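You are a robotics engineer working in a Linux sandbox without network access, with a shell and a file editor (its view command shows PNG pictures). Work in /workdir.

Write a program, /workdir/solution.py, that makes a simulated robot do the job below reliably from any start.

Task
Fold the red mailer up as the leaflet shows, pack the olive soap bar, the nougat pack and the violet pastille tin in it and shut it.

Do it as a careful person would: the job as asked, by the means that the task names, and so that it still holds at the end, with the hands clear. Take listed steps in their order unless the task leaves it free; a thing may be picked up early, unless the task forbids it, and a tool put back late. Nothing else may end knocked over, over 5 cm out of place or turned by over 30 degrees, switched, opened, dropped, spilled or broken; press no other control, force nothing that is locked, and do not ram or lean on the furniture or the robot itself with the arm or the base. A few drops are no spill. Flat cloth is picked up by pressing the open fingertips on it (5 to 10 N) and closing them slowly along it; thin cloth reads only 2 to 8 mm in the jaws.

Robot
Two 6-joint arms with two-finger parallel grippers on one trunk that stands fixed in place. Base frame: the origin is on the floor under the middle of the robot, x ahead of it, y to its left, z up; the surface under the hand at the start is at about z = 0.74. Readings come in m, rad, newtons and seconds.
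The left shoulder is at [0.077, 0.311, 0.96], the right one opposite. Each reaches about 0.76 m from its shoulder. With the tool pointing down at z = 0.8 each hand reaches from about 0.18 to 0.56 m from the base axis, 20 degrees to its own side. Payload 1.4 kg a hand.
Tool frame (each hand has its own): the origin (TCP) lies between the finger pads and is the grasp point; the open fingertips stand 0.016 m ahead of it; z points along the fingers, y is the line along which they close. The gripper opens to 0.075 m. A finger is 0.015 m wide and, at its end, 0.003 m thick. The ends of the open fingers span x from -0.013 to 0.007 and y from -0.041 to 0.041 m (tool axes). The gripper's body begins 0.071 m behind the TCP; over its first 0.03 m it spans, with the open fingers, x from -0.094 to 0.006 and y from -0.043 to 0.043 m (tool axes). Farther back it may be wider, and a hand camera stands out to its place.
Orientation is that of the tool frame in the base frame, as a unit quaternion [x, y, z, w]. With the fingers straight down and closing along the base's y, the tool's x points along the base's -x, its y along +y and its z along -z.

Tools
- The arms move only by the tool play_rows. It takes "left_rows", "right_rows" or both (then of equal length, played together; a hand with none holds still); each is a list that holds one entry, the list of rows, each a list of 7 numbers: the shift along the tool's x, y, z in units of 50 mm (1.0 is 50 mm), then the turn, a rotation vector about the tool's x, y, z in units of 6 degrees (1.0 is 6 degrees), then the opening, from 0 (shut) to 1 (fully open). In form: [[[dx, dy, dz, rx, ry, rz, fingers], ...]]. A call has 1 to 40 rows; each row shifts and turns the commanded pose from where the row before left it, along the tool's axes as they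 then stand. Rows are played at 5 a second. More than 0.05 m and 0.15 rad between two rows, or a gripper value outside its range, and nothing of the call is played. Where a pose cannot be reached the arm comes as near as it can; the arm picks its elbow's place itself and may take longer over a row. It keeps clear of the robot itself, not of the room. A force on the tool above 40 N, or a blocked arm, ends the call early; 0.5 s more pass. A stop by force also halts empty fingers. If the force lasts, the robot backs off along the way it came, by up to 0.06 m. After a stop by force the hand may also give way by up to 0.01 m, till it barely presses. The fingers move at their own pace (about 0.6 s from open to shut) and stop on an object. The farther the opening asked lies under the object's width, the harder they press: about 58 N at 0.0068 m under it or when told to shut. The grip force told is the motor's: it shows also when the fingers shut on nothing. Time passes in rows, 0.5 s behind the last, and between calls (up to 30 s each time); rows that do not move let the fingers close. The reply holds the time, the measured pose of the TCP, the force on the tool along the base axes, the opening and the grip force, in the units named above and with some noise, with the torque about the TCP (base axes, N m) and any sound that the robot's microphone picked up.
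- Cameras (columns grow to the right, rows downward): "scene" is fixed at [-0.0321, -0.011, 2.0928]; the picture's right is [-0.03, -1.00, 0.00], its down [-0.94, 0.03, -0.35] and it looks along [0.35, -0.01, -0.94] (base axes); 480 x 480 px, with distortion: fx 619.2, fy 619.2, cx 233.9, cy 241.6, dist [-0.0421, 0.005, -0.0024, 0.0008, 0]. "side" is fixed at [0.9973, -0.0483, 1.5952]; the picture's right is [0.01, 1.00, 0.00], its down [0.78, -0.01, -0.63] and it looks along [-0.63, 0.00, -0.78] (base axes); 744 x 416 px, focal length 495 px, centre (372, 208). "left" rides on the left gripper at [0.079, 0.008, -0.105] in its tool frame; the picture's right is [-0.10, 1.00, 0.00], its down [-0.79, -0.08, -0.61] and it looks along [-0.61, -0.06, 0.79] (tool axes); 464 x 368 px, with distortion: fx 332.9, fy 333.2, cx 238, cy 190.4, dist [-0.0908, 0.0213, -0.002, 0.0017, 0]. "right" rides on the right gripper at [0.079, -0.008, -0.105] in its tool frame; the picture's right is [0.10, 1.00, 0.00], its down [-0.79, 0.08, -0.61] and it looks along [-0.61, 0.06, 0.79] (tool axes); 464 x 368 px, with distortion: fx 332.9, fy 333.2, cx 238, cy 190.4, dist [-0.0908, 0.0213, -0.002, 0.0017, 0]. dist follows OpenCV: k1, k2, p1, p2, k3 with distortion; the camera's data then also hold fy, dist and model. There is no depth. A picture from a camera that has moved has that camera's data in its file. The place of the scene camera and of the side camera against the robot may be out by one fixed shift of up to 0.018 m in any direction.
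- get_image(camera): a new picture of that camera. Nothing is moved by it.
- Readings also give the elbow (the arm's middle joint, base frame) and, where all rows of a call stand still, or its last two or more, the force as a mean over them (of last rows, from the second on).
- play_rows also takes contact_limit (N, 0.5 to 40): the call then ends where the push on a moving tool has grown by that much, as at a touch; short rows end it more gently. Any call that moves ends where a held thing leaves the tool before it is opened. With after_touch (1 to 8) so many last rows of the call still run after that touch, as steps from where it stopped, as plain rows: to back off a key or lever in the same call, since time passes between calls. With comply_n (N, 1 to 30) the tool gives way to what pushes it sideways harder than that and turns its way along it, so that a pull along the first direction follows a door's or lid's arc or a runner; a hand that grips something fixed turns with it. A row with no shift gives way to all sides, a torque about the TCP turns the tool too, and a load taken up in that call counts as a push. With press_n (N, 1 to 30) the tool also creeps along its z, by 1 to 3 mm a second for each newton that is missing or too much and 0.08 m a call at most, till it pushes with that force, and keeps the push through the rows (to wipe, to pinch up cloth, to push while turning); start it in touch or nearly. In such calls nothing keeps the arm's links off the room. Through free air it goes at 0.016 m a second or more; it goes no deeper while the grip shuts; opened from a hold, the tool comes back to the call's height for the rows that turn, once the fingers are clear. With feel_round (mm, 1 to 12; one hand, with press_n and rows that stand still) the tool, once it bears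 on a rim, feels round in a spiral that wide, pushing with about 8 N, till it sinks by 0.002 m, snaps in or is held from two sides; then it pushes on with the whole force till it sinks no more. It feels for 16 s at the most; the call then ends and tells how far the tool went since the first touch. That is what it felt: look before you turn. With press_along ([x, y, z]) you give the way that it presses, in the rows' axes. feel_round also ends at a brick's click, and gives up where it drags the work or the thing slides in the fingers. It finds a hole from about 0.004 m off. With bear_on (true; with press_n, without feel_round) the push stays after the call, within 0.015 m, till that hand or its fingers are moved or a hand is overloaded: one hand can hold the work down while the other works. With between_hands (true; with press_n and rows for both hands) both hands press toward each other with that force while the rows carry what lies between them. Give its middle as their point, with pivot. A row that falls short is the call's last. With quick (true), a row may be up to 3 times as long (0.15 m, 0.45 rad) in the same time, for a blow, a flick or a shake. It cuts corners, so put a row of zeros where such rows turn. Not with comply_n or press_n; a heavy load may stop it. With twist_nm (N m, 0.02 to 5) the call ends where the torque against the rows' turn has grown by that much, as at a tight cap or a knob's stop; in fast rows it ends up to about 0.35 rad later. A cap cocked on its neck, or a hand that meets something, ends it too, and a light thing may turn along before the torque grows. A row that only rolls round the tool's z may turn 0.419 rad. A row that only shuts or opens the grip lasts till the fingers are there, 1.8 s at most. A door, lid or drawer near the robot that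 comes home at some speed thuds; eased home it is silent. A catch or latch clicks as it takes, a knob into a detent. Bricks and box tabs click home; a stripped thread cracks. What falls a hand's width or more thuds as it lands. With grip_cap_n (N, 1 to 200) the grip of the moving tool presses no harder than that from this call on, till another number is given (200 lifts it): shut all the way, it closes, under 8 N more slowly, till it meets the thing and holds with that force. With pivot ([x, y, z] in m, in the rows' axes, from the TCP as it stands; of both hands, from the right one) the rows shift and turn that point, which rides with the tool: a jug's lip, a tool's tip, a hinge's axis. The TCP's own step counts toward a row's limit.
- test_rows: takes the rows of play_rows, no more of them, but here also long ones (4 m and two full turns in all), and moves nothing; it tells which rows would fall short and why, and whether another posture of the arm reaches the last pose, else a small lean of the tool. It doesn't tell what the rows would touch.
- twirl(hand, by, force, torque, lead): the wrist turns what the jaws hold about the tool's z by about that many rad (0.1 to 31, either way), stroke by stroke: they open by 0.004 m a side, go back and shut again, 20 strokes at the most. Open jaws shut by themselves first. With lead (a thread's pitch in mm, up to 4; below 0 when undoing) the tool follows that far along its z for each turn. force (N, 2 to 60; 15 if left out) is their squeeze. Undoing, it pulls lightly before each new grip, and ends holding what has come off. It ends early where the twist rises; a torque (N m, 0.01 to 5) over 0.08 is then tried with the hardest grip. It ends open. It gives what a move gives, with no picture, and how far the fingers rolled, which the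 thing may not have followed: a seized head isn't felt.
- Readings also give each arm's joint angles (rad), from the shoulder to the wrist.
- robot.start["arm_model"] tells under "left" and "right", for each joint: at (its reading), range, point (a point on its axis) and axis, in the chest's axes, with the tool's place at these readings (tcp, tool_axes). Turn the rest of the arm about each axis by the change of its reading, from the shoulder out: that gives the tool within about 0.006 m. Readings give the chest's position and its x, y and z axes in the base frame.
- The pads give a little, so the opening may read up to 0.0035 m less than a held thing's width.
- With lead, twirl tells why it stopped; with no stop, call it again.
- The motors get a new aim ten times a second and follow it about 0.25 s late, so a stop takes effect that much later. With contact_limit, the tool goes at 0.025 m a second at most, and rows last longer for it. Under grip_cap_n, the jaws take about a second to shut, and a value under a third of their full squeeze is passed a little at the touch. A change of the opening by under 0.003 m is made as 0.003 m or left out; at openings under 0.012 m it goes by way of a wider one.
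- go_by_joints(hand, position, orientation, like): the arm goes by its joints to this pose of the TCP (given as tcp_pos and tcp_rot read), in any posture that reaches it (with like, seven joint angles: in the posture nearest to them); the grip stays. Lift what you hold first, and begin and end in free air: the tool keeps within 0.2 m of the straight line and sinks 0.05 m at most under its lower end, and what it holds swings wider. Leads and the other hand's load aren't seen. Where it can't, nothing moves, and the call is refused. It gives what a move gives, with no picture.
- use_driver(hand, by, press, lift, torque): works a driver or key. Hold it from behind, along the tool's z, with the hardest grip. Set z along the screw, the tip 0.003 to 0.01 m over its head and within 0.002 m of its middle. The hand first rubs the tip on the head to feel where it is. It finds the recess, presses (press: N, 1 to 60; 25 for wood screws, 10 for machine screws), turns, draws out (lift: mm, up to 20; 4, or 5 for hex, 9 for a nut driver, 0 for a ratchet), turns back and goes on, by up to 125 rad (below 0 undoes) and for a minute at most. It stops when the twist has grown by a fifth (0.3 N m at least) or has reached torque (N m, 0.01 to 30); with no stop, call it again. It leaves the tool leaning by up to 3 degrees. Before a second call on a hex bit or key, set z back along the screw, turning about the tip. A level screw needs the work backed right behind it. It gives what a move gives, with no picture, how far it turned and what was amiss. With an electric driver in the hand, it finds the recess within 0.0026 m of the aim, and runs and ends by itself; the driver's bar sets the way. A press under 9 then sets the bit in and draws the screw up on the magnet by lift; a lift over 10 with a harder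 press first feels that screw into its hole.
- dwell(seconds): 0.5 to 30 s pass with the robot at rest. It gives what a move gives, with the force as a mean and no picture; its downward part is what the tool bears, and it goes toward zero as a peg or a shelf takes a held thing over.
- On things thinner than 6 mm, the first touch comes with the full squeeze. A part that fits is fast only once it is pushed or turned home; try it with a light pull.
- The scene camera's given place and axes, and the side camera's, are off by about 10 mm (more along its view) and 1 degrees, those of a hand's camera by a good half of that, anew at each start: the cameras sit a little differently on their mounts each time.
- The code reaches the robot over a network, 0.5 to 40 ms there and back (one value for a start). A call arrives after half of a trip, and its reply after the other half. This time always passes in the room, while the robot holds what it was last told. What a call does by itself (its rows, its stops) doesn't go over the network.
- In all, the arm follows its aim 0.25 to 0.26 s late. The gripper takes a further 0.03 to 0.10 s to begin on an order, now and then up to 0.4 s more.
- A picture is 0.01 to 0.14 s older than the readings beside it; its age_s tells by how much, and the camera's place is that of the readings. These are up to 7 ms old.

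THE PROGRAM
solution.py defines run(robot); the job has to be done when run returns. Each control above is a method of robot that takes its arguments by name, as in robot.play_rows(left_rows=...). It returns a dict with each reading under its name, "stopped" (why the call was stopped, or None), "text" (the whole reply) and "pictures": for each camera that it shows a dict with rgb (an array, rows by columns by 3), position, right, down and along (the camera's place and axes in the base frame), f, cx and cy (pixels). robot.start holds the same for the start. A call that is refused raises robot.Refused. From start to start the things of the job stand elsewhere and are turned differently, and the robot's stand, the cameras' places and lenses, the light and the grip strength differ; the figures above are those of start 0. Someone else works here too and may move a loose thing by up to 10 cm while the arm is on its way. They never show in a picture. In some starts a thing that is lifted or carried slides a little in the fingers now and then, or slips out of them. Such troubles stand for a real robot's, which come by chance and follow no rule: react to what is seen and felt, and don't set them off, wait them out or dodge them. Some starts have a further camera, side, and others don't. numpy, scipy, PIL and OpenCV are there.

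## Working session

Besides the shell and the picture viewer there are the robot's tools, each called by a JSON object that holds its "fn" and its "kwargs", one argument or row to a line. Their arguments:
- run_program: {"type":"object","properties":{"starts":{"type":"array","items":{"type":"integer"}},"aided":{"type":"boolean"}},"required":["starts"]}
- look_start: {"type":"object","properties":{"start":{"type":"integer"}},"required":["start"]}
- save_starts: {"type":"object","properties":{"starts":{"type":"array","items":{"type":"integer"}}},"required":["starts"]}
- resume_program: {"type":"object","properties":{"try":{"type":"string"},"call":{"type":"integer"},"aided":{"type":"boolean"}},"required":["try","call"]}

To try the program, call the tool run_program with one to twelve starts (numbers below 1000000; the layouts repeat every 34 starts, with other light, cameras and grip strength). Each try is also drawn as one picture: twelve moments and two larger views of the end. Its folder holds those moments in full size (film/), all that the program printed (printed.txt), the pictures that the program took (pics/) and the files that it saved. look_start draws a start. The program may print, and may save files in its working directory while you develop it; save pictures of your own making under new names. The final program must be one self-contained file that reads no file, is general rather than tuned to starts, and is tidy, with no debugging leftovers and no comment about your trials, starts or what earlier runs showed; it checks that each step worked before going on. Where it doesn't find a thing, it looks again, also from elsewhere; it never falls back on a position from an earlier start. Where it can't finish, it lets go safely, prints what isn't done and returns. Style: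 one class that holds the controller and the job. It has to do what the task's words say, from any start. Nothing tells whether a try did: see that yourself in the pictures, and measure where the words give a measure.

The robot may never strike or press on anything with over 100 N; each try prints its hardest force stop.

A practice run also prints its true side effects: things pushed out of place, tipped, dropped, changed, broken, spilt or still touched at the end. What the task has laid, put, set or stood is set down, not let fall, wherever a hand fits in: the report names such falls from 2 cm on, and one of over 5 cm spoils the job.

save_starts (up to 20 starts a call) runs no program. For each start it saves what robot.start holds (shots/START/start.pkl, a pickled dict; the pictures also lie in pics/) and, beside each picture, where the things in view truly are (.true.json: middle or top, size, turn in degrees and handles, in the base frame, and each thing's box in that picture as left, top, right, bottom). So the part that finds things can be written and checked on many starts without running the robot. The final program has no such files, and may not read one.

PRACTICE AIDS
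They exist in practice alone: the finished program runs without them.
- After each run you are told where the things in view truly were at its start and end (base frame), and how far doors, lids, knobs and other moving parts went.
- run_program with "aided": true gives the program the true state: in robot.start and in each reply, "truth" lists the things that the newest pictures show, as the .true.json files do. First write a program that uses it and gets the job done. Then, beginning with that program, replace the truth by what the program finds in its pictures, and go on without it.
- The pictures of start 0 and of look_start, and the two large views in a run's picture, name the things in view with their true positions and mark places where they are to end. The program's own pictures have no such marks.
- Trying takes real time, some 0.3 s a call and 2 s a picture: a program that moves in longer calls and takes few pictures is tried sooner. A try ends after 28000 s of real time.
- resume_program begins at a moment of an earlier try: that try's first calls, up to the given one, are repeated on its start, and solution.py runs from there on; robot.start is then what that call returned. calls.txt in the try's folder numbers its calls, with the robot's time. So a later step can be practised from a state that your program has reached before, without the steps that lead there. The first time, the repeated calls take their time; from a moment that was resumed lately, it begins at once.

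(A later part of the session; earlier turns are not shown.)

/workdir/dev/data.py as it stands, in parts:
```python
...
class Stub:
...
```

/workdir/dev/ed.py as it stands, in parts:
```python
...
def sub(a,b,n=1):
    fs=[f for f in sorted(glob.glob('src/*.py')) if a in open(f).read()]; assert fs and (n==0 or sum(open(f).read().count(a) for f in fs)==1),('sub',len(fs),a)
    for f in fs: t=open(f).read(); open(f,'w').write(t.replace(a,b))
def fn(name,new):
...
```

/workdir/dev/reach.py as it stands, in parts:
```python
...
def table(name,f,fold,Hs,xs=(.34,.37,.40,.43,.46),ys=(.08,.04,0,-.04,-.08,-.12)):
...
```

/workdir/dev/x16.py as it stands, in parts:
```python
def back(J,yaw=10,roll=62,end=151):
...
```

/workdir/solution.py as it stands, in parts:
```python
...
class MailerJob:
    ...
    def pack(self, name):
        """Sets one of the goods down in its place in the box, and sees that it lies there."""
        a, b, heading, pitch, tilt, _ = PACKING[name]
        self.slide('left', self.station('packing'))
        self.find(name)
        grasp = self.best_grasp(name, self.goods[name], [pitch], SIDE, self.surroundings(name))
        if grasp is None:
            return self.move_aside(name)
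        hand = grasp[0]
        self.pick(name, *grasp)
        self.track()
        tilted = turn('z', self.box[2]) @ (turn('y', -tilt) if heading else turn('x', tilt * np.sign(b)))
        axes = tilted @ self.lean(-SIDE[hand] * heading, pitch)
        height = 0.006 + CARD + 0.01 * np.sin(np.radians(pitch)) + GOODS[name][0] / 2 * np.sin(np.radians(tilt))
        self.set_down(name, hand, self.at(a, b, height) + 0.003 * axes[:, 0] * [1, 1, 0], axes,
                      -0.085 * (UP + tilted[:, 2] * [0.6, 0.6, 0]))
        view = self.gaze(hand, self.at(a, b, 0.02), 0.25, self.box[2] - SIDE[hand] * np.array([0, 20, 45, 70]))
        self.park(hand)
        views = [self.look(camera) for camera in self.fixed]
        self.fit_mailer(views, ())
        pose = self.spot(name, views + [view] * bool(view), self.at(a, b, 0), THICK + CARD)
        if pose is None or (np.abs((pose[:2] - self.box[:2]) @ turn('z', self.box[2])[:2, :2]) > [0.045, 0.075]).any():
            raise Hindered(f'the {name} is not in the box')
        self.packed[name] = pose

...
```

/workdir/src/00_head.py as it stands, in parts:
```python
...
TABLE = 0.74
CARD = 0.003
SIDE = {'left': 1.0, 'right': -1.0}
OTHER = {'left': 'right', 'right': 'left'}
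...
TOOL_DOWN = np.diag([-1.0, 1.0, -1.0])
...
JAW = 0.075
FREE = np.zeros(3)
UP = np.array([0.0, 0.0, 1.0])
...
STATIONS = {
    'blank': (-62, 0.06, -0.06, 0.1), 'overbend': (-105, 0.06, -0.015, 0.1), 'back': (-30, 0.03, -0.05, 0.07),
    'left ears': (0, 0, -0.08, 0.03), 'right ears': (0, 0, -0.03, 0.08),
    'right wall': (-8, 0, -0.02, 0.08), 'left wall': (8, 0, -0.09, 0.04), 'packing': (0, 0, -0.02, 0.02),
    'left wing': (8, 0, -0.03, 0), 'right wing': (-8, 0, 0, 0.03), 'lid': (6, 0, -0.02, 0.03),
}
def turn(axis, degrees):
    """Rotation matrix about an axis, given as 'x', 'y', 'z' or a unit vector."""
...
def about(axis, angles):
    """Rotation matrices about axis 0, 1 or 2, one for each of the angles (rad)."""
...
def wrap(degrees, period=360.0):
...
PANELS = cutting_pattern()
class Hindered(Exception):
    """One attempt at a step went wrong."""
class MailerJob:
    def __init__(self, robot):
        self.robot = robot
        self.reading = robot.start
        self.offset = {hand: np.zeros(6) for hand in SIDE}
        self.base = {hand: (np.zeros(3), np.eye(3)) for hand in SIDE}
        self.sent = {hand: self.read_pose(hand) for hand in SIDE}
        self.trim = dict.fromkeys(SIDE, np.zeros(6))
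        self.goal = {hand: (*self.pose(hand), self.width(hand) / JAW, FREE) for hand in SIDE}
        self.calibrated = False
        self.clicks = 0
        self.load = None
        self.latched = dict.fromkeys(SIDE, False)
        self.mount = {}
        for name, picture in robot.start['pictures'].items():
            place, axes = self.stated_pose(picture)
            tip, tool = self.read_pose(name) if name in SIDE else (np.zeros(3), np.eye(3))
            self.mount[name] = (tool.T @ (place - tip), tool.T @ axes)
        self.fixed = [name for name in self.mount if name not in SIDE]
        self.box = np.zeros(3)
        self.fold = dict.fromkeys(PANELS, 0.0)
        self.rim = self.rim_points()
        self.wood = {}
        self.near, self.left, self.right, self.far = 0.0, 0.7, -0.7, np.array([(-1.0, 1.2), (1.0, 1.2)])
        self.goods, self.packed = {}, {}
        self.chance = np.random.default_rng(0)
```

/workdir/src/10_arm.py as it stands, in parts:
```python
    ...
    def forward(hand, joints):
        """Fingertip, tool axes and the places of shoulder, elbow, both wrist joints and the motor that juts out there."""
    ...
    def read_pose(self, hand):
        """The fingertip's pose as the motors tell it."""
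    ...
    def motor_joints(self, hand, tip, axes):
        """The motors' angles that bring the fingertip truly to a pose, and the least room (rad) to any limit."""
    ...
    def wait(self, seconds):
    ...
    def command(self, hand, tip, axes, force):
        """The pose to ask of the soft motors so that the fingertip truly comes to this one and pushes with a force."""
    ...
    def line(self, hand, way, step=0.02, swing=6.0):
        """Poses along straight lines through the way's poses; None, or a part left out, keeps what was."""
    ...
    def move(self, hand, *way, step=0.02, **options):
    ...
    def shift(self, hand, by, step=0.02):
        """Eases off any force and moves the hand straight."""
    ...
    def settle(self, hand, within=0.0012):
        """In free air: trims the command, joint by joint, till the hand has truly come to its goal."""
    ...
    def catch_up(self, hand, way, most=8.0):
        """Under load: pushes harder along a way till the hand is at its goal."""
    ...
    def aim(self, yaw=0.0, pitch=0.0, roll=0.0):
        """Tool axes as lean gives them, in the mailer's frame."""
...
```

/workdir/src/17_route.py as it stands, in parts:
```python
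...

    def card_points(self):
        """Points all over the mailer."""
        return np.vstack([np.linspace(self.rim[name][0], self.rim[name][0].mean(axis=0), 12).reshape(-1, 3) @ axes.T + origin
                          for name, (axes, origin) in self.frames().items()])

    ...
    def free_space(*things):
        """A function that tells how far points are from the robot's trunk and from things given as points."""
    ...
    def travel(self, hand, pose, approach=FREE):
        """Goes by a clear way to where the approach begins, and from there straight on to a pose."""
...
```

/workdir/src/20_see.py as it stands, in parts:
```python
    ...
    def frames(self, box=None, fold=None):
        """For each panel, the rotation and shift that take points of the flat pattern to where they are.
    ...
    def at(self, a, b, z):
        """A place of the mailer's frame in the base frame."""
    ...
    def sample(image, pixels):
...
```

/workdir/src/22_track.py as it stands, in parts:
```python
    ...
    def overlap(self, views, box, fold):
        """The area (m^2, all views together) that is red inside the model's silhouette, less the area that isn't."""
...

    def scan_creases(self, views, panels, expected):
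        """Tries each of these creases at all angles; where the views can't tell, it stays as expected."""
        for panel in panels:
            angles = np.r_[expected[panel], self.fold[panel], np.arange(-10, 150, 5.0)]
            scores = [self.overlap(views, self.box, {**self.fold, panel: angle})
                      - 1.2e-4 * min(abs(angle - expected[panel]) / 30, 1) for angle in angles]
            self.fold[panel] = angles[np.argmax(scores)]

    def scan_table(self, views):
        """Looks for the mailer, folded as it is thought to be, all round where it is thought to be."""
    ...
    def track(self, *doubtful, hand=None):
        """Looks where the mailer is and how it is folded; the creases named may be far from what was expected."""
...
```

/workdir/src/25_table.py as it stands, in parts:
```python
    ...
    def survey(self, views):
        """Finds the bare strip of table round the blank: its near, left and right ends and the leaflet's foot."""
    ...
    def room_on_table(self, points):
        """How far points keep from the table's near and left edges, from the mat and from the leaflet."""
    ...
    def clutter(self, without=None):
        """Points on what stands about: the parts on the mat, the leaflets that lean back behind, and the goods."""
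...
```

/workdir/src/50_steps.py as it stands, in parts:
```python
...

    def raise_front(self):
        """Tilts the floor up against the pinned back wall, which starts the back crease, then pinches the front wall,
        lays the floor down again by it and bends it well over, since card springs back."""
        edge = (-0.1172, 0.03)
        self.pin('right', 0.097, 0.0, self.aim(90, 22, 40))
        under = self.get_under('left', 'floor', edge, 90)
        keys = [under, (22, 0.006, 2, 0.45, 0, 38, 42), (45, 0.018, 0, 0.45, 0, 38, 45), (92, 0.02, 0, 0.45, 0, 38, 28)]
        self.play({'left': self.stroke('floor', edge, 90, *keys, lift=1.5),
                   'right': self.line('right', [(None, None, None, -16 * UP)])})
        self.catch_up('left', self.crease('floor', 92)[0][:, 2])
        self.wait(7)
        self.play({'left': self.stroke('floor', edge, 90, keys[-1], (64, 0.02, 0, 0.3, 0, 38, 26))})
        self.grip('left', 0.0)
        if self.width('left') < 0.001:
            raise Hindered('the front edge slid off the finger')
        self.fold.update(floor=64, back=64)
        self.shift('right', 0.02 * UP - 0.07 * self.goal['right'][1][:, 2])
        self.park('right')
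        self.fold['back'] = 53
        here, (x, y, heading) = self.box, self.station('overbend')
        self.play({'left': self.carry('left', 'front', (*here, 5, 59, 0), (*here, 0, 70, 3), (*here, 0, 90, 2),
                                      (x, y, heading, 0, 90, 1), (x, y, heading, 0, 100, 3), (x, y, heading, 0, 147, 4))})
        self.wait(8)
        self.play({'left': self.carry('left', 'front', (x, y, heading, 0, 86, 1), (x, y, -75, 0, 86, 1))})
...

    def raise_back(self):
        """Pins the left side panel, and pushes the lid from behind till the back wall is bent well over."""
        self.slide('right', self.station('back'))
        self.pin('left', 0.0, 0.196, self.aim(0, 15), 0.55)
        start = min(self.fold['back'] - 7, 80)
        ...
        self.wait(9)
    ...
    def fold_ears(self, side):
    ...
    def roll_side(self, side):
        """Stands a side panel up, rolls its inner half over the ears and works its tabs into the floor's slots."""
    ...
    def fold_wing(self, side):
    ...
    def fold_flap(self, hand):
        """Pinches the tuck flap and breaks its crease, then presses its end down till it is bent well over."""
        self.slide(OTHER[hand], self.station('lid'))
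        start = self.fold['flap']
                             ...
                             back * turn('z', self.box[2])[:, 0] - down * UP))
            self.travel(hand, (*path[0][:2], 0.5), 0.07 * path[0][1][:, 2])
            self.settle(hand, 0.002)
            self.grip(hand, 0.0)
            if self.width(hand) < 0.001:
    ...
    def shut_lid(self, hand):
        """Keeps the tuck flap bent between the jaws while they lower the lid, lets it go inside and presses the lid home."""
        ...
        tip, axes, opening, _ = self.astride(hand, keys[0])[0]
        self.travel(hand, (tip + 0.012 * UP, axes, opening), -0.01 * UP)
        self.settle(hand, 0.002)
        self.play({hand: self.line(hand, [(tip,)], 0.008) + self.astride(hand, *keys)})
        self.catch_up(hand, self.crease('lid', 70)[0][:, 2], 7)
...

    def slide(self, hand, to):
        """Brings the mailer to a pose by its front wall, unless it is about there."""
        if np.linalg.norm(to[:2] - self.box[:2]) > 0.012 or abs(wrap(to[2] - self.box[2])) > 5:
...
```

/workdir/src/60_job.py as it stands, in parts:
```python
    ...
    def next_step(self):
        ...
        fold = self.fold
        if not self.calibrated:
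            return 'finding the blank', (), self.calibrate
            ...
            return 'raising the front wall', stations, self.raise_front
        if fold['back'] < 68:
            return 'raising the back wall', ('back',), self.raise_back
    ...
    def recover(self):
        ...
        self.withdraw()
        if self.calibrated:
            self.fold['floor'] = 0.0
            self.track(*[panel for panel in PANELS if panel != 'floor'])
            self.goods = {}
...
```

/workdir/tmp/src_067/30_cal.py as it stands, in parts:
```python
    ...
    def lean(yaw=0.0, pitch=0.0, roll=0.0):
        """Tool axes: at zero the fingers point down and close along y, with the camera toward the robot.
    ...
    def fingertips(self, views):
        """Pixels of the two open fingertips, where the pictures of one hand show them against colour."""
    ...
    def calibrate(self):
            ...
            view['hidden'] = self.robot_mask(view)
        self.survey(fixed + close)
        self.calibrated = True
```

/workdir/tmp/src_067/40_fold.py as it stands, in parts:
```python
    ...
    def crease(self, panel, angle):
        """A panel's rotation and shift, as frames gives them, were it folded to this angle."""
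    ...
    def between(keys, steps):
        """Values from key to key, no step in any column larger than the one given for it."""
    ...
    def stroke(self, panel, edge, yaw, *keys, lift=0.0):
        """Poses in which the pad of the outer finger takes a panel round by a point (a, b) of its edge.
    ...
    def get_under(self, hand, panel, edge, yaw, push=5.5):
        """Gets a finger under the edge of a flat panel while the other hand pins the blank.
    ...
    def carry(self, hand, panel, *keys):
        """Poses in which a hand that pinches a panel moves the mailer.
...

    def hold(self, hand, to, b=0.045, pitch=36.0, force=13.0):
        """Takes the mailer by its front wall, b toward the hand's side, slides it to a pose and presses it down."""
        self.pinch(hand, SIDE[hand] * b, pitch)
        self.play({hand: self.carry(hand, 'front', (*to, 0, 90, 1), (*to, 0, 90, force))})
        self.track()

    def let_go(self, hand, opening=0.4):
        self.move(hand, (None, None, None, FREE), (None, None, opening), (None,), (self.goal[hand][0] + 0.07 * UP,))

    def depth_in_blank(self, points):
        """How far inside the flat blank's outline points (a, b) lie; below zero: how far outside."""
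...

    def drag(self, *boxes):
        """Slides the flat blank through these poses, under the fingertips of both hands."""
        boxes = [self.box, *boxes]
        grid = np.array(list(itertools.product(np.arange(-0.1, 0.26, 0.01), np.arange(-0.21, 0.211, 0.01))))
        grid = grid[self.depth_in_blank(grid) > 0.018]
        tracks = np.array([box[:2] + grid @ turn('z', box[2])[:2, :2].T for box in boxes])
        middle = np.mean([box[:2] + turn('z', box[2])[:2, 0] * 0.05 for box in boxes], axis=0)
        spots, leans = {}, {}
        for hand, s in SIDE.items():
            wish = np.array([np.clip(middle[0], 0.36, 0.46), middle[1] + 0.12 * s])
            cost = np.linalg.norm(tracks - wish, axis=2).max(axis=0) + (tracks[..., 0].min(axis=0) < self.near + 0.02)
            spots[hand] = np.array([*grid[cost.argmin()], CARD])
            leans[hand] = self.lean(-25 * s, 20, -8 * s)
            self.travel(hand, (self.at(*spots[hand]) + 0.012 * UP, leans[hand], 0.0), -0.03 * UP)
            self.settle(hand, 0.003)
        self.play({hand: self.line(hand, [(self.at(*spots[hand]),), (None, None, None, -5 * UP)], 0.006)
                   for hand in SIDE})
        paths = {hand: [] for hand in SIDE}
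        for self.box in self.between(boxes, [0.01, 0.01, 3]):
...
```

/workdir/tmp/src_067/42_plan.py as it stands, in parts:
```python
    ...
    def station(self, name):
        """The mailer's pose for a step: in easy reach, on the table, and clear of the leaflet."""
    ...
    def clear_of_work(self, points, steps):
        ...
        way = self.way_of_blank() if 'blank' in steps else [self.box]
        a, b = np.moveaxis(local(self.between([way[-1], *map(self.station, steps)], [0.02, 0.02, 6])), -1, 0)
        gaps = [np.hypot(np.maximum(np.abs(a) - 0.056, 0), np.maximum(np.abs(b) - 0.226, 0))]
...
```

{"fn": "run_program", "kwargs": {
  "starts": [14,2],
  "aided": true
}}

```text
start 14: the program ran to its end; ended at 181 s after 155 calls; force stops 0; side effects: none; picture: runs/069_start14/film.png
truly, at the start (base frame, m): red mailer middle [0.531, -0.176, 0.741], turned 76.0 degrees; olive soap bar middle [0.439, 0.082, 0.748], turned 155.0 degrees; red mailer inside top [0.527, -0.175, 0.743], turned 76.0 degrees; nougat pack middle [0.414, -0.389, 0.748], turned 52.0 degrees; violet pastille tin middle [0.537, 0.171, 0.748], turned 47.0 degrees; red mailer left lid wing middle [0.341, -0.238, 0.741], turned to 0.0 degrees (shut 90.0, open 0.0); red mailer lid middle [0.366, -0.136, 0.741], turned to -0.0 degrees (shut 90.0, open 0.0); red mailer left back ear middle [0.423, -0.267, 0.741], turned to 0.0 degrees (shut 90.0, open 0.0); red mailer tuck flap middle [0.288, -0.117, 0.741], turned to -0.0 degrees (shut 90.0, open 0.0); red mailer back wall middle [0.448, -0.156, 0.741], turned to -0.0 degrees (shut 90.0, open 0.0); red mailer left outer wall middle [0.502, -0.298, 0.741], turned to -0.0 degrees (shut 90.0, open 0.0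); red mailer right lid wing middle [0.391, -0.034, 0.741], turned to 0.0 degrees (shut 90.0, open 0.0); red mailer left wall top middle [0.493, -0.331, 0.741], turned to 0.0 degrees (shut 90.0, open 0.0); red mailer left inner wall middle [0.485, -0.365, 0.741], turned to 0.0 degrees (shut 90.0, open 0.0); red mailer right back ear middle [0.476, -0.046, 0.741], turned to 0.0 degrees (shut 90.0, open 0.0); small tower leg middle [0.349, -0.464, 0.766], turned -90.0 degrees
truly, at the end (base frame, m): red mailer middle [0.513, -0.136, 0.741], turned 80.0 degrees; olive soap bar middle [0.439, 0.082, 0.748], turned 155.0 degrees; red mailer inside top [0.509, -0.135, 0.743], turned 80.0 degrees; nougat pack middle [0.402, -0.405, 0.748], turned 35.0 degrees; violet pastille tin middle [0.537, 0.171, 0.748], turned 47.0 degrees; red mailer back wall middle [0.429, -0.122, 0.741], turned to -0.0 degrees (shut 90.0, open 0.0); red mailer left back ear middle [0.411, -0.234, 0.742], turned to 0.1 degrees (shut 90.0, open 0.0); red mailer front wall middle [0.597, -0.151, 0.742], turned to 0.0 degrees (shut 90.0, open 0.0); red mailer left outer wall middle [0.492, -0.259, 0.742], turned to 0.0 degrees (shut 90.0, open 0.0); red mailer right back ear middle [0.45, -0.01, 0.742], turned to 0.1 degrees (shut 90.0, open 0.0); red mailer lid middle [0.346, -0.107, 0.741], turned to 0.0 degrees (shut 90.0, open 0.0); red mailer right outer wall middle [0.535, -0.013, 0.742], turned to 0.0 degrees (shut 90.0, open 0.0); red mailer left wall top middle [0.486, -0.294, 0.742], turned to 0.1 degrees (shut 90.0, open 0.0); red mailer left front ear middle [0.577, -0.263, 0.742], turned to 0.0 degrees (shut 90.0, open 0.0); red mailer left lid wing middle [0.328, -0.211, 0.742], turned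 to 0.0 degrees (shut 90.0, open 0.0); red mailer right front ear middle [0.616, -0.038, 0.742], turned to 0.0 degrees (shut 90.0, open 0.0)
truly, parts that move: red mailer left lid wing turns from 90 (shut) to 0 (open) degrees: 0 at the start, 0 to 0 on the way, 0 at the end; red mailer lid turns from 90 (shut) to 0 (open) degrees: -0 at the start, -0 to -0 on the way, 0 at the end; red mailer left back ear turns from 90 (shut) to 0 (open) degrees: 0 at the start, 0 to 0.1 on the way, 0.1 at the end; red mailer tuck flap turns from 90 (shut) to 0 (open) degrees: -0 at the start, -0 to -0 on the way, -0 at the end; red mailer back wall turns from 90 (shut) to 0 (open) degrees: -0 at the start, -0 to -0 on the way, -0 at the end; red mailer left outer wall turns from 90 (shut) to 0 (open) degrees: -0 at the start, -0 to -0 on the way, 0 at the end; red mailer right lid wing turns from 90 (shut) to 0 (open) degrees: 0 at the start, 0 to 0 on the way, 0 at the end; red mailer left wall top turns from 90 (shut) to 0 (open) degrees: 0 at the start, 0 to 0.1 on the way, 0.1 at the end

start 2: the program ran to its end; ended at 155 s after 117 calls; force stops 1, the hardest at 40 N; side effects: gift mailer is still touched; picture: runs/069_start2/film.png
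truly, at the start (base frame, m): red mailer middle [0.31, -0.009, 0.741], turned -108.0 degrees; olive soap bar middle [0.616, 0.095, 0.748], turned 0.0 degrees; red mailer inside top [0.313, -0.01, 0.743], turned -108.0 degrees; nougat pack middle [0.494, -0.346, 0.748], turned 44.0 degrees; violet pastille tin middle [0.473, 0.099, 0.748], turned -156.0 degrees; red mailer right outer wall middle [0.271, -0.128, 0.741], turned to -0.0 degrees (shut 90.0, open 0.0); red mailer right back ear middle [0.354, -0.143, 0.741], turned to 0.0 degrees (shut 90.0, open 0.0); red mailer right wall top middle [0.26, -0.161, 0.741], turned to 0.0 degrees (shut 90.0, open 0.0); red mailer right inner wall middle [0.25, -0.193, 0.741], turned to 0.0 degrees (shut 90.0, open 0.0); red mailer right front ear middle [0.194, -0.091, 0.741], turned to -0.0 degrees (shut 90.0, open 0.0); red mailer back wall middle [0.391, -0.035, 0.741], turned to -0.0 degrees (shut 90.0, open 0.0); red mailer right lid wing middle [0.438, -0.161, 0.741], turned to 0.0 degrees (shut 90.0, open 0.0); red mailer front wall middle [0.229, 0.018, 0.741], turned to 0.0 degrees (shut 90.0, open 0.0); red mailer lid middle [0.471, -0.061, 0.741], turned to -0.0 degrees (shut 90.0, open 0.0); red mailer left back ear middle [0.425, 0.073, 0.741], turned to 0.0 degrees (shut 90.0, open 0.0); red mailer tuck flap middle [0.547, -0.086, 0.741], turned to -0.0 degrees (shut 90.0, open 0.0)
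truly, at the end (base frame, m): red mailer middle [0.307, 0.008, 0.741], turned -109.0 degrees; olive soap bar middle [0.616, 0.095, 0.748], turned 0.0 degrees; red mailer inside top [0.31, 0.006, 0.743], turned -109.0 degrees; nougat pack middle [0.494, -0.346, 0.748], turned 44.0 degrees; violet pastille tin middle [0.48, 0.144, 0.749], turned -165.0 degrees; red mailer back wall middle [0.388, -0.02, 0.742], turned to 0.0 degrees (shut 90.0, open 0.0); red mailer front wall middle [0.226, 0.035, 0.742], turned to 0.0 degrees (shut 90.0, open 0.0); red mailer left back ear middle [0.423, 0.088, 0.742], turned to 0.2 degrees (shut 90.0, open 0.0); red mailer left outer wall middle [0.347, 0.126, 0.742], turned to 0.0 degrees (shut 90.0, open 0.0); red mailer right back ear middle [0.349, -0.127, 0.742], turned to 0.0 degrees (shut 90.0, open 0.0); red mailer right outer wall middle [0.266, -0.11, 0.742], turned to 0.0 degrees (shut 90.0, open 0.0); red mailer lid middle [0.467, -0.048, 0.742], turned to -0.0 degrees (shut 90.0, open 0.0); red mailer left front ear middle [0.264, 0.143, 0.742], turned to 0.0 degrees (shut 90.0, open 0.0); red mailer left wall top middle [0.359, 0.159, 0.742], turned to -0.0 degrees (shut 90.0, open 0.0); red mailer right front ear middle [0.19, -0.072, 0.742], turned to 0.0 degrees (shut 90.0, open 0.0); red mailer right wall top middle [0.254, -0.143, 0.742], turned to -0.0 degrees (shut 90.0, open 0.0)
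truly, parts that move: red mailer right outer wall turns from 90 (shut) to 0 (open) degrees: -0 at the start, -0 to -0 on the way, 0 at the end; red mailer right back ear turns from 90 (shut) to 0 (open) degrees: 0 at the start, 0 to 0 on the way, 0 at the end; red mailer right wall top turns from 90 (shut) to 0 (open) degrees: 0 at the start, 0 to 0 on the way, -0 at the end; red mailer right inner wall turns from 90 (shut) to 0 (open) degrees: 0 at the start, 0 to 0 on the way, 0 at the end; red mailer right front ear turns from 90 (shut) to 0 (open) degrees: -0 at the start, -0 to -0 on the way, 0 at the end; red mailer back wall turns from 90 (shut) to 0 (open) degrees: -0 at the start, -0 to -0 on the way, 0 at the end; red mailer right lid wing turns from 90 (shut) to 0 (open) degrees: 0 at the start, 0 to 0 on the way, 0 at the end; red mailer front wall turns from 90 (shut) to 0 (open) degrees: 0 at the start, 0 to 0 on the way, 0 at the end
```

```bash
cd /workdir; cat runs/069*/log.txt | cut -c1-160
```

```text
#40 20 -8 0 5 25/44 -4,8 33/50 -4,6
#50 20 0 0 5 31/53 -4,6 26/59 -4,6
#60 0 0 0 5 31/58 -3,5 33/65 -1,5
#69 0 0 0.4 5 30/55 -6,5 30/62 -6,7
#79 20 0 0.4 5 32/53 -3,8 23/59 -3,6
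#80 ~ UNREACH right [0.4987 -0.1738 0.763] -0.2101 [0.3113 1.319 0.548 1.397 1.598 -0.1759]
#81 ~ UNREACH right [0.4987 -0.1738 0.763] -0.2101 [0.3113 1.319 0.548 1.397 1.598 -0.1759]
#82 ~ UNREACH right [0.4987 -0.1738 0.763] -0.2101 [0.3113 1.319 0.548 1.397 1.598 -0.1759]
#83 ~ UNREACH right [0.4987 -0.1738 0.763] -0.2101 [0.3113 1.319 0.548 1.397 1.598 -0.1759]
#84 ~ UNREACH right [0.4987 -0.1738 0.763] -0.2101 [0.3113 1.319 0.548 1.397 1.598 -0.1759]
#85 ~ UNREACH right [0.4987 -0.1738 0.763] -0.2101 [0.3113 1.319 0.548 1.397 1.598 -0.1759]
#86 ~ UNREACH right [0.4987 -0.1738 0.758] -0.1991 [0.3114 1.329 0.548 1.388 1.598 -0.1759]
#88 ~ UNREACH right [0.4987 -0.1738 0.743] -0.173 [0.3115 1.358 0.548 1.359 1.598 -0.1757]
#91 ~ UNREACH right [0.4987 -0.1938 0.743] -0.03859 [0.2749 1.357 0.548 1.359 1.603 -0.2119]
#93 -8 0 0 5 27/61 -2,2 31/75 1,2
#93 ~ UNREACH right [0.4987 -0.1738 0.743] -0.173 [0.3115 1.358 0.548 1.359 1.598 -0.1757]
#105 20 -8 0 9 36/51 -5,11 45/67 -5,10
#115 20 0 0 9 37/56 -6,10 43/70 -5,9
#125 0 0 0 9 42/60 -7,12 51/74 -1,9
#135 0 0 0.4 9 44/65 -6,10 48/77 -5,9
#144 35 0 0 5 32/51 -4,9 33/59 -3,5
#154 20 -25 0 5 33/51 -3,5 43/59 -3,7
#155 clock 181.1 real 330 cpu 16
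#39 20 -8 0 5 33/48 -4,6 32/49 -7,4
#48 20 0 0 5 33/42 -4,7 31/47 -4,5
#57 0 0 0 5 39/52 -6,3 33/61 -5,5
#66 0 0 0.4 5 37/56 -4,7 29/61 -6,5
#75 20 0 0.4 5 32/47 -6,6 25/51 -5,6
#84 -8 0 0 5 42/56 -4,7 33/57 -8,6
#94 20 -8 0 9 40/51 -5,16 46/62 -6,7
#104 20 0 0 9 36/48 -7,12 40/58 -7,9
#113 0 0 0 9 45/58 -6,12 45/67 -8,8
#117 ~ STOP stopped in row 6 (left hand): the force on the tool passed its limit at 40 N (the readings are from after the  []
#117 olution.py", line 1949, in experiment
    J.settle(h,.003); J.move(h,(p,),(None,None,None,-F*UP),step=.006)
                      ~~~~~~^^^^^^^^^^^^^^^^^^^^^^^^^^^^^^^^^^^^^^^^^
  File "solution.py", line 317, in move
    self.play({hand: self.line(hand, way, step)}, **options)
    ~~~~~~~~~^^^^^^^^^^^^^^^^^^^^^^^^^^^^^^^^^^^^^^^^^^^^^^^
  File "solution.py", line 1881, in play
    try: super().play(paths,*a,**k)
         ~~~~~~~~~~~~^^^^^^^^^^^^^^
  File "solution.py", line 296, in play
    raise Hindered(early)
<run_path>.Hindered: stopped in row 6 (left hand): the force on the tool passed its limit at 40 N (the readings are from after the stop); the commanded pose is 

#117 clock 154.9 real 279 cpu 15
```

```bash
cd /workdir; dev/tr 069_start2 110 118 l; dev/tx 069_start2 116 117 | grep -v right | grep -v chest| cut -c1-300; python3 - <<'E'
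import re,glob
for f in glob.glob('runs/069*/trace.txt'):
    L=[l for l in open(f) if 'cmdF [0 0 0]' in l]
    print(' '.join(l.split()[0]+re.search(r'err (\[.*?\])',l)[1] for l in L if int(l.split()[0][1:])>30)[:1500])
E
```

```text
#112 l at [30 -10 3] err [0 -10 -0] F [-6 6 8] cmdF [2 -6 -9] w 0.0
#114 l at [26 -1 18] err [-4 -1 -5] F [0 1 -1] cmdF [0 0 0] w 0.0
#115 l at [29 -0 20] err [-1 -0 -3] F [4 -2 -1] cmdF [0 0 0] w 29.9
#116 l at [29 -1 23] err [-1 -1 0] F [3 -2 0] cmdF [0 0 0] w 29.9
#117 l at [27 1 4] err [-3 1 1] F [1 -1 0] cmdF [0 0 -9] w 29.9
#116
clock: 153.1
left_tcp_pos: [0.3331, -0.008, 0.7815]
left_tcp_rot: [0.201, 0.979, -0.023, 0.002]
left_ft_force: [2.0, -3.1, 0.2]
left_torque: [0.01, 0.02, 0.01]
left_grip_width: 0.0299
left_grip_force: 0.0
left_joint angles: [0.791, 0.852, 0.0, 1.417, 0.843, 1.534, 0.386]
left_elbow: [0.214, 0.1451, 1.1341]
left joints allow a turn about the tool's z of: [2.443, -1.571]
#117
clock: 154.9
left_tcp_pos: [0.3316, -0.0058, 0.7624]
left_tcp_rot: [0.2, 0.979, -0.023, 0.001]
left_ft_force: [0.9, -1.3, 0.1]
left_torque: [0.03, -0.01, 0.02]
left_grip_width: 0.0299
left_grip_force: 0.1
left_joint angles: [0.789, 0.881, 0.0, 1.449, 0.784, 1.532, 0.386]
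left_elbow: [0.2181, 0.141, 1.128]
left joints allow a turn about the tool's z of: [2.443, -1.571]
stops so far: 1, the hardest at 40 N
stopped in row 6 (left hand): the force on the tool passed its limit at 40 N (the readings are from after the stop); the commanded pose is now the measured one
#32[-2 0 4] #33[1 1 -1] #41[8 -1 -10] #42[3 0 -7] #43[0 1 -2] #51[2 -2 -1] #52[-0 -2 3] #53[1 -0 0] #61[4 3 -7] #62[0 0 -2] #70[3 1 -6] #71[-1 1 -3] #72[-0 0 -0] #80[4 -1 -2] #81[6 2 2] #82[13 8 -5] #83[13 7 -5] #84[10 7 -4] #85[5 4 1] #86[5 3 0] #94[5 2 3] #95[-11 -6 11] #96[-2 1 4] #97[3 1 -4] #98[-0 1 -3] #106[5 -0 -8] #107[1 1 -4] #108[-0 -1 -1] #116[3 -1 -2] #117[-2 0 5] #118[-0 1 -0] #126[6 -0 -9] #127[2 -0 -5] #128[-1 1 -0] #136[3 -0 -3] #137[1 0 2] #145[4 1 -0] #146[0 -0 5] #147[0 0 0] #155[4 -1 -6]
#32[1 -1 -1] #40[-2 2 -2] #41[2 1 2] #49[-2 2 -4] #50[1 1 1] #58[-4 0 -0] #59[-2 0 -1] #67[-3 2 -4] #68[1 1 -1] #76[-3 2 -4] #77[-1 -1 1] #85[-4 1 -4] #86[-2 -1 -2] #87[-0 2 -0] #95[2 2 -1] #96[2 2 2] #97[1 -0 1] #105[-5 0 -6] #106[-2 -1 0] #114[-4 -1 -5] #115[-1 -0 -3] #116[-1 -1 0]
```

```bash
cd /workdir
cat > tmp/e.py <<'E'
exec(open('dev/ed.py').read())
fn('card_points','''
    def card_points(self, box=None, fold=None):
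        """Points all over the mailer."""
        return np.vstack([np.linspace(self.rim[name][0], self.rim[name][0].mean(axis=0), 12).reshape(-1, 3) @ axes.T + origin
                          for name, (axes, origin) in self.frames(box, fold).items()])
''')
fn('pin','''
    def come_to(self, hand, pose, approach, within):
        """Brings a hand to a pose close to the mailer while nothing holds that, and sees that it is still there."""
        self.travel(hand, pose, approach)
        self.settle(hand, within)
        box, fold = self.box, dict(self.fold)
        self.track()
        if np.linalg.norm(self.box[:2] - box[:2]) > 0.01 or abs(wrap(self.box[2] - box[2])) > 5:
            raise Hindered('the mailer is no longer where it was')
        self.box, self.fold = box, fold

    def pin(self, hand, panel, a, b, axes, opening=0.0, force=16.0):
        """Presses a panel flat with the fingertips."""
        frame, origin = self.frames()[panel]
        self.come_to(hand, (origin + frame @ [a, b, 0.014], axes, opening), -0.025 * UP, 0.003)
        self.move(hand, (self.at(a, b, CARD),), (None, None, None, -force * UP), step=0.006)
''')
fn('pinch','''
    def pinch_pose(self, box, side, b, pitch):
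        """The pose of jaws round the front wall, with their camera to one side and b off the middle toward it."""
        frame, origin = self.frames(box)['front']
        return origin + frame @ [-0.092, side * b, 0], frame @ turn('y', -90) @ self.lean(-90 * side, pitch)

    def pinch(self, hand, *grip):
        """Pinches the raised front wall from its free edge."""
        tip, axes = self.pinch_pose(self.box, *grip)
        out = -self.frames()['front'][0][:, 0]
        self.come_to(hand, (tip + 0.04 * out, axes, 0.4), -0.02 * out, 0.002)
        self.move(hand, (tip,), (None, None, 0.0), (None,))
        if not 0.001 < self.width(hand) < 0.008:
            raise Hindered('the front wall is not in the jaws')

    def grip_lasts(self, hand, grip, boxes, space):
        """Through how many of these poses a hand can take the mailer in one grip; the fraction tells how easily."""
        tip, axes = self.pinch_pose(np.zeros(3), *grip)
        card = KDTree(self.card_points(np.zeros(3)))
        ease = np.minimum.accumulate(np.min(
            [self.ease_at(hand, boxes, tip + up * UP, axes, space, card)[0] for up in (0, 0.06)], axis=0))
        return (ease > 0.03).sum() + min(ease[ease > 0.03].min(initial=1), 0.5)

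    def slide(self, to):
        """Brings the mailer to a pose by its front wall, in as many grips as the arms' reach demands."""
        while np.linalg.norm(to[:2] - self.box[:2]) > 0.012 or abs(to[2] - self.box[2]) > 5:
            boxes, space = np.linspace(self.box, to, 13), self.free_space(self.clutter())
            lasts, hand, grip = max((self.grip_lasts(hand, grip, boxes, space), hand, grip) for hand in SIDE
                                    for grip in itertools.product((1, -1), (0.045, 0), (10, 25, 40)))
            if lasts < 3:
                raise Hindered('the mailer is out of reach')
            self.pinch(hand, *grip)
            self.play({hand: self.carry(hand, 'front', (*boxes[int(lasts) - 1], 0, self.fold['front'], 1))})
            self.let_go(hand)
            self.park(hand)
            self.track()
            if lasts > len(boxes):
                return
''')
t=open('src/50_steps.py').read(); open('src/50_steps.py','w').write(t[:t.index('\n    def slide(')])
fn('hold','''
    def hold(self, hand, to, b=0.045, pitch=36.0, force=13.0):
        """Takes the mailer by its front wall, b toward the hand's side, slides it to a pose and presses it down."""
        grip = (SIDE[hand], b, pitch)
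        if self.grip_lasts(hand, grip, self.box[None], self.free_space(self.clutter())) < 1:
            self.slide(to)
        self.pinch(hand, *grip)
        self.play({hand: self.carry(hand, 'front', (*to, 0, 90, 1), (*to, 0, 90, force))})
        self.track()
''')
fn('depth_in_blank','''
    def depth_in_blank(self, points, panels=PANELS):
        """How far inside these panels of the flat blank points (a, b) lie; below zero: how far outside."""
        cell, half = 0.002, 200
        shape = np.zeros((2 * half + 1,) * 2, 'u1')
        for name in panels:
            cv2.fillPoly(shape, [np.round(PANELS[name][3][:, :2] / cell + half).astype('i')], 1)
        shape = cv2.morphologyEx(shape, cv2.MORPH_CLOSE, np.ones((3, 3), 'u1'))
        depth = distance_transform_edt(shape) - distance_transform_edt(1 - shape)
        return self.sample(depth, np.clip(points / cell + half, 0, 2 * half)) * cell

    def drag_spots(self, boxes, leans):
        """For each hand a spot on the flat of the blank that it can follow through these poses."""
        flat = [name for name, (axes, _) in self.frames().items() if axes[2, 2] > 0.98]
        grid = np.array(list(itertools.product(np.arange(-0.1, 0.26, 0.015), np.arange(-0.21, 0.211, 0.015), [CARD])))
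        grid = grid[self.depth_in_blank(grid[:, :2], flat) > 0.027]
        tracks = np.array([[*box[:2], TABLE] + grid @ turn('z', box[2]).T for box in boxes])
        middle, card = tracks.mean(axis=(0, 1)), self.card_points()
        space, costs, joints = self.free_space(self.clutter(), card[card[:, 2] > TABLE + 0.02]), {}, {}
        for hand, s in SIDE.items():
            wish = [np.clip(middle[0], 0.36, 0.46), middle[1] + 0.12 * s, TABLE]
            cost = (np.linalg.norm(tracks - wish, axis=2) + np.maximum(0.25 - self.ease(hand, tracks, leans[hand], space), 0)
                    + (self.room_on_table(tracks).min(axis=0) < 0.02)).max(axis=0)
            best = np.argsort(cost)[:40]
            costs[hand], joints[hand] = (cost[best], grid[best]), self.motor_joints(hand, tracks[:, best], leans[hand])[0]
        apart = self.apart({'left': joints['left'][:, :, None], 'right': joints['right'][:, None]}).min(axis=0)
        cost = costs['left'][0][:, None] + costs['right'][0] + 10 * np.maximum(0.04 - apart, 0)
        return {hand: costs[hand][1][index] for hand, index in zip(SIDE, np.unravel_index(cost.argmin(), cost.shape))}
''')
fn('drag','''
    def drag(self, *boxes):
        """Slides the flat blank through these poses under the fingertips of both hands, which slip on it a little."""
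        boxes = [self.box, *boxes, boxes[-1] + 0.3 * (boxes[-1] - self.box)]
        leans = {hand: self.lean(-25 * s, 20, -15 * s) for hand, s in SIDE.items()}
        spots = self.drag_spots(boxes, leans)
        for hand in SIDE:
            self.travel(hand, (self.at(*spots[hand]) + 0.012 * UP, leans[hand], 0.0), -0.03 * UP)
            self.settle(hand, 0.004)
        paths = {hand: self.line(hand, [(self.at(*spots[hand]),), (None, None, None, -7 * UP)], 0.0061) for hand in SIDE}
        for self.box in self.between(boxes, [0.012, 0.012, 4]):
            for hand, path in paths.items():
                way = self.at(*spots[hand]) - path[-1][0]
                path.append((self.at(*spots[hand]), leans[hand], 0.0, 4 * way / (np.linalg.norm(way) + 1e-6) - 7 * UP))
        self.play(paths)
        self.play({hand: self.line(hand, [(None, None, None, FREE), (self.goal[hand][0] + 0.03 * UP,)])
                   for hand in SIDE})
''')
fn('raise_front','''
    def lift_front(self):
        """Tilts the floor up against the pinned back wall, which starts the back crease, and pinches the front wall."""
        edge, tilt = (-0.1172, 0.03), self.fold['back']
        self.pin('right', 'back', 0.097, 0.0, self.aim(90, 22, 40))
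        if tilt < 15:
            first = self.get_under('left', 'floor', edge, 90)
        else:
            self.fold['floor'] = tilt
            self.track('floor')
            first = (max(self.fold['floor'] - 8, 10), 0.018, 0, 0.45, 0, 38, 45)
            pose = self.stroke('floor', edge, 90, first)[0]
            self.travel('left', pose[:3], 0.04 * pose[1][:, 2])
        keys = [(22, 0.006, 2, 0.45, 0, 38, 42), (45, 0.018, 0, 0.45, 0, 38, 45), (92, 0.02, 0, 0.45, 0, 38, 28)]
        self.play({'left': self.stroke('floor', edge, 90, first, *(key for key in keys if key[0] > first[0]), lift=1.5),
                   'right': self.line('right', [(None, None, None, -16 * UP)])})
        self.catch_up('left', self.crease('floor', 92)[0][:, 2])
        self.wait(7)
        self.play({'left': self.stroke('floor', edge, 90, keys[-1], (64, 0.02, 0, 0.3, 0, 38, 26))})
        self.grip('left', 0.0)
        if self.width('left') < 0.001:
            raise Hindered('the front edge slid off the finger')
        self.fold.update(floor=64, back=64)
        self.shift('right', 0.02 * UP - 0.07 * self.goal['right'][1][:, 2])
        self.park('right')
        self.fold['back'] = 53
        self.play({'left': self.carry('left', 'front', (*self.box, 5, 59, 0), (*self.box, 0, 70, 3), (*self.box, 0, 90, 2))})

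    def raise_front(self):
        """Takes the mailer by its front wall, and bends that well over, since card springs back."""
        if self.fold['front'] < 25:
            self.lift_front()
        else:
            self.pinch('left', -1, -0.03, 38)
        box = self.stations['overbend']
        self.play({'left': self.carry('left', 'front', (*box, 0, 90, 1), (*box, 0, 100, 3), (*box, 0, 147, 4))})
        self.wait(8)
        self.play({'left': self.carry('left', 'front', (*box, 0, 86, 1), (*box[:2], -75, 0, 86, 1))})
        self.fold['back'] = 42
        self.let_go('left')
        self.park('left')
        self.track('front', 'back')
''')
sub("self.slide('right', self.station('back'))","self.slide(self.stations['back'])")
sub("self.pin('left', 0.0, 0.196,","self.pin('left', 'left inner', 0.0, 0.196,")
sub("self.slide('left', self.station('packing'))","self.slide(self.stations['packing'])")
sub("self.slide(OTHER[hand], self.station('lid'))","self.slide(self.stations['lid'])")
sub('''            self.travel(hand, (*path[0][:2], 0.5), 0.07 * path[0][1][:, 2])
            self.settle(hand, 0.002)
''','''            self.come_to(hand, (path[0][0] - 0.07 * path[0][1][:, 2], path[0][1], 0.5), FREE, 0.004)
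            self.move(hand, path[0][:2])
            self.settle(hand, 0.002)
''')
sub('''        self.travel(hand, (tip + 0.012 * UP, axes, opening), -0.01 * UP)
        self.settle(hand, 0.002)
''','''        self.come_to(hand, (tip + 0.012 * UP, axes, opening), -0.01 * UP, 0.002)
''')
sub('''    def scan_creases(self, views, panels, expected):
        """Tries each of these creases at all angles; where the views can't tell, it stays as expected."""
        for panel in panels:
            angles = np.r_[expected[panel], self.fold[panel], np.arange(-10, 150, 5.0)]
            scores = [self.overlap(views, self.box, {**self.fold, panel: angle})
                      - 1.2e-4 * min(abs(angle - expected[panel]) / 30, 1) for angle in angles]
            self.fold[panel] = angles[np.argmax(scores)]''','''    def scan_creases(self, views, panels, expected):
        """Tries each of these creases at all angles; where the views can't tell, it stays as expected.

        Where the floor is tilted, the back wall lies flat."""
        for panel in panels:
            angles = np.r_[expected[panel], self.fold[panel], np.arange(0 if panel == 'floor' else -10, 150, 5.0)]
            folds = [{**self.fold, panel: angle, **({'back': angle} if panel == 'floor' and angle else {})} for angle in angles]
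            self.fold = max(folds, key=lambda fold: self.overlap(views, self.box, fold)
                            - 1.2e-4 * min(abs(fold[panel] - expected[panel]) / 30, 1))''')
sub('''            self.track(*[panel for panel in PANELS if panel != 'floor'])''','''            self.track(*[panel for panel in PANELS if panel != 'floor' or self.fold['left front ear'] < 45])''')
sub("if fold['back'] < 68:","if fold['back'] < 62:")
import re
for f in glob.glob('src/*.py'):
    t=open(f).read(); t=re.sub(r"self\.station\(([^()]*)\)",r"self.stations[\1]",t); t=t.replace("*map(self.station, steps)","*map(self.stations.get, steps)"); open(f,'w').write(t)
fn('station','''
    def ease_at(self, hand, boxes, tip, axes, space, card):
        """For the mailer at each of these poses: how easily a hand takes a pose that goes with it, and by which joints."""
        turns, places = about(2, np.radians(boxes[:, 2])), boxes * [1, 1, 0]
        tip, axes = places + turns @ tip, turns @ axes
        joints = self.motor_joints(hand, tip, axes)[0]
        links = (self.forward(hand, joints + self.offset[hand])[2][:, 2:] - places[:, None]) @ turns
        return np.minimum(self.ease(hand, tip, axes, space), 0.1 + 12 * (card.query(links)[0].min(axis=1) - 0.04)), joints

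    def plan_station(self, name, space):
        """The mailer's pose in which the arms most easily reach all that a step asks, with room on the table."""
        headings, sweep, aside, standing, holder, poses = STATIONS[name]
        middle = (self.left + self.right) / 2 + aside
        boxes = np.array(list(itertools.product(np.arange(0.33, 0.49, 0.01), np.arange(-0.13, 0.131, 0.01), headings)))
        card = KDTree(self.card_points(np.zeros(3), {**dict.fromkeys(PANELS, 0), 'back': 85 * standing}))
        margins, joints, footing = [], {}, [(-0.045, 0.09, 0), (-0.045, -0.09, 0)]
        for hand, *pose in holder + poses:
            ease, joints[hand] = self.ease_at(hand, boxes, np.array(pose[:3]) / 1000 + TABLE * UP, self.lean(*pose[3:]),
                                              space, card)
            margins += [ease] + [0.1 + 10 * self.apart(joints) for _ in holder if len(joints) > 1]
            footing += [np.array(pose[:3]) / 1000] * (pose[2] < 8)
        outline = np.vstack([PANELS[panel][3] for panel in PANELS if name == 'blank' or 'inner' in panel])
        for points, edges, turns in ((footing, slice(4), [0]), (outline, slice(2, 4), sweep)):
            for turned in turns:
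                placed = points @ about(2, -np.radians(boxes[:, 2] + turned)) + (boxes * [1, 1, 0])[:, None]
                margins.append(15 * self.room_on_table(placed)[edges].min(axis=(0, 2)))
        cost = (np.maximum(0.3 - np.array(margins), 0) ** 3).sum(axis=0) + 0.3 * (boxes[:, 1] - middle) ** 2
        return boxes[(cost + 0.1 * (boxes[:, 0] - 0.41) ** 2).argmin()]
''')
sub('''        self.survey(fixed + close)
''','''        self.survey(fixed + close)
        space = self.free_space(self.clutter())
        self.stations = {name: self.plan_station(name, space) for name in STATIONS}
''')
sub("        self.calibrated = True\n","")
sub("self.calibrated = False","self.stations = {}")
sub("if not self.calibrated:","if not self.stations:"); sub("if self.calibrated:","if self.stations:")
E
python3 tmp/e.py; cat > dev/keys.py <<'E'
# key poses per step (commanded poses, box frame) for the STATIONS table
exec(open('/workdir/dev/data.py').read())
class Rec(MailerJob):
    def __init__(s,box,fold):
        super().__init__(Stub(6)); s.box=np.array(box,float); s.fold.update(fold); s.rec=[]; s.stations=collections.defaultdict(lambda:np.array(box,float))
        s.goal={h:(np.array([.25,.44*SIDE[h],.97]),TOOL_DOWN,1.,FREE) for h in SIDE}
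    def pose(s,h): return s.goal[h][:2] if hasattr(s,'goal') else s.read_pose(h)
    def width(s,h): return max(s.goal[h][2]*JAW,.0025) if hasattr(s,'goal') else JAW
    def route(s,h,end): return []
    def play(s,paths,**o):
        for i in range(max(map(len,paths.values()))):
            for h,p in paths.items(): s.goal[h]=(*p[min(i,len(p)-1)],FREE)[:4]; s.rec.append((h,s.goal[h]))
    def grip_lasts(s,*a): return 9
    park=wait=settle=track=inspect=slide=lambda s,*a,**k:None
def poses(f,fold,nom):
    J=Rec(nom,fold); f(J); out=[]; Z=turn('z',-nom[2])
    for h,(t,R,o,F) in J.rec:
        q=J.motor_joints(h,t,R)[0]; t0,R0=J.forward(h,q)[:2]; t1,R1=J.command(h,t,R,F)
        for k,(tt,RR) in enumerate(((t,R),(t+t1-t0,R1@R0.T@R))[:1+bool(np.any(F))]):
            p=np.round(Z@(tt-[*nom[:2],TABLE])*1000); y,r,pi=Rotation.from_matrix(Z@RR@TOOL_DOWN).as_euler('ZXY',degrees=True)
            out.append((h,*map(int,p),int(round(y)),int(round(-pi)),int(round(r)),k))
    return J,list(dict.fromkeys(out))
def pick(name,f,fold,nom,Hs,standing,only=None):
    J,P=poses(f,fold,nom); P=[p for p in P if only is None or only(p)]
    B=np.array(list(itertools.product(np.arange(.34,.48,.02),np.arange(-.12,.121,.03),Hs)))
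    card=KDTree(J.card_points(np.zeros(3),{**dict.fromkeys(PANELS,0),'back':85*standing})); E=[]
    J.far=np.array([(-1,.62),(1,.62)]); J.near=.2; sp=J.free_space(J.clutter())
    for h,*p in P:
        t=np.array(p[:3])/1000+TABLE*UP; R=J.lean(*p[3:6])
        E.append(J.ease_at(h,B,t,R,sp,card)[0] if not p[6] else J.motor_joints(h,B*[1,1,0]+about(2,np.radians(B[:,2]))@t,about(2,np.radians(B[:,2]))@R)[1]+.03)
    E=np.clip(np.array(E),-.1,.3); true=E.min(0); cur=np.full(len(B),.3); ch=[]
    while len(ch)<7 and ((cur-true)*(cur>0)).max()>.05:
        i=int(np.argmin((np.maximum(np.minimum(E,cur)-true,0)**2).sum(1))); ch.append(i); cur=np.minimum(cur,E[i])
    print(name,'best %.2f'%true.max(),B[true.argmax()],'feasible',(true>.03).sum(),'of',len(B)); print('   ',[P[i] for i in sorted(ch)])
W={'front':86,'back':82}; E4={f'{s} {e} ear':85 for s in SIDE for e in ('front','back')}; S={f'{s} {e}':90 for s in SIDE for e in ('outer','top','inner')}; WG={'left wing':88,'right wing':88}
def over(J):
    J.fold.update(front=90,back=45); J.goal['left']=(*J.pinch_pose(J.box,-1,-.03,38),0,FREE); b=J.box; J.play({'left':J.carry('left','front',(*b,0,90,1),(*b,0,100,3),(*b,0,147,4))})
if __name__=='__main__':
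    pick('blank',lambda J:J.lift_front(),{},(.41,0,-62),(-77,-62,-47),0)
    pick('overbend',over,{},(.41,.04,-105),(-120,-105,-90),0)
    pick('back',lambda J:J.raise_back(),{'front':86,'back':42},(.41,0,-30),(-45,-30,-15),0)
    pick('ears',lambda J:J.fold_ears('left'),W,(.41,-.02,0),(-15,0,15),1)
    pick('wall',lambda J:J.roll_side('left'),{**W,**E4,'back':75},(.41,-.02,8),(-10,5,20),1)
    pick('wing',lambda J:J.fold_wing('left'),{**W,**E4,**S,'back':90},(.41,0,8),(-10,5,20),1)
    pick('lid',lambda J:(J.fold_flap('left'),J.shut_lid('left')),{**W,**E4,**S,**WG,'back':90},(.41,0,6),(-10,5,20),0)
E
python3 dev/keys.py
```

```text
blank best 0.30 [  0.38  -0.12 -77.  ] feasible 110 of 189
    [('right', 97, 0, 3, 90, 22, 40, 0), ('left', -109, 15, 44, 72, -12, -12, 0), ('left', -72, 23, 6, 71, -8, -16, 1), ('left', -95, 23, 38, 93, 36, -38, 0), ('left', -88, 22, 58, 91, 37, -41, 0), ('left', 96, 19, 164, 90, 38, -30, 1), ('right', 139, -26, 73, 90, 22, 40, 0)]
overbend best 0.30 [ 3.4e-01 -9.0e-02 -1.2e+02] feasible 124 of 189
    [('left', -22, 30, 22, 90, 38, 57, 0)]
back best 0.30 [  0.34  -0.03 -15.  ] feasible 125 of 189
    [('left', 0, 196, 3, 0, 15, 0, 0), ('right', 181, -160, 89, 10, 0, 62, 0), ('right', 187, -85, 80, 10, 0, 62, 0), ('right', -14, -40, 45, 10, 0, 35, 0), ('left', 0, 196, 83, 0, 15, 0, 0)]
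ears best 0.30 [ 0.38 -0.12  0.  ] feasible 35 of 189
    [('right', -54, 20, 39, 90, 25, 0, 0), ('left', 83, 170, 36, 0, 0, -62, 0), ('left', 83, 134, 18, 0, 0, -62, 0), ('left', -92, 159, 34, 0, 0, -62, 0), ('right', -54, 20, 109, 90, 25, 0, 0)]
wall best 0.23 [ 0.46 -0.09 20.  ] feasible 15 of 189
    [('left', 114, 145, 140, -10, 0, -62, 0), ('left', 107, 162, 153, -10, 0, -62, 0), ('left', -22, 209, 80, 0, 33, -51, 0), ('left', 0, 79, 28, 0, 33, 14, 0)]
wing best 0.30 [  0.34  -0.12 -10.  ] feasible 134 of 189
    [('right', -54, -45, 39, 90, 36, 0, 0), ('left', 79, 167, 141, 0, 0, -62, 0), ('left', 26, 50, 122, 36, 0, -62, 0), ('left', 16, 64, 122, 28, 0, -62, 0), ('left', -8, 170, 165, 16, 0, -62, 0)]
lid best 0.30 [ 0.34 -0.12  5.  ] feasible 134 of 189
    [('left', 54, 56, 238, -90, 36, 0, 0), ('left', 54, 15, 181, -90, 36, 0, 0), ('left', 42, 15, 172, -90, 36, 78, 0), ('left', -10, 15, 161, -90, 36, 73, 0)]
```

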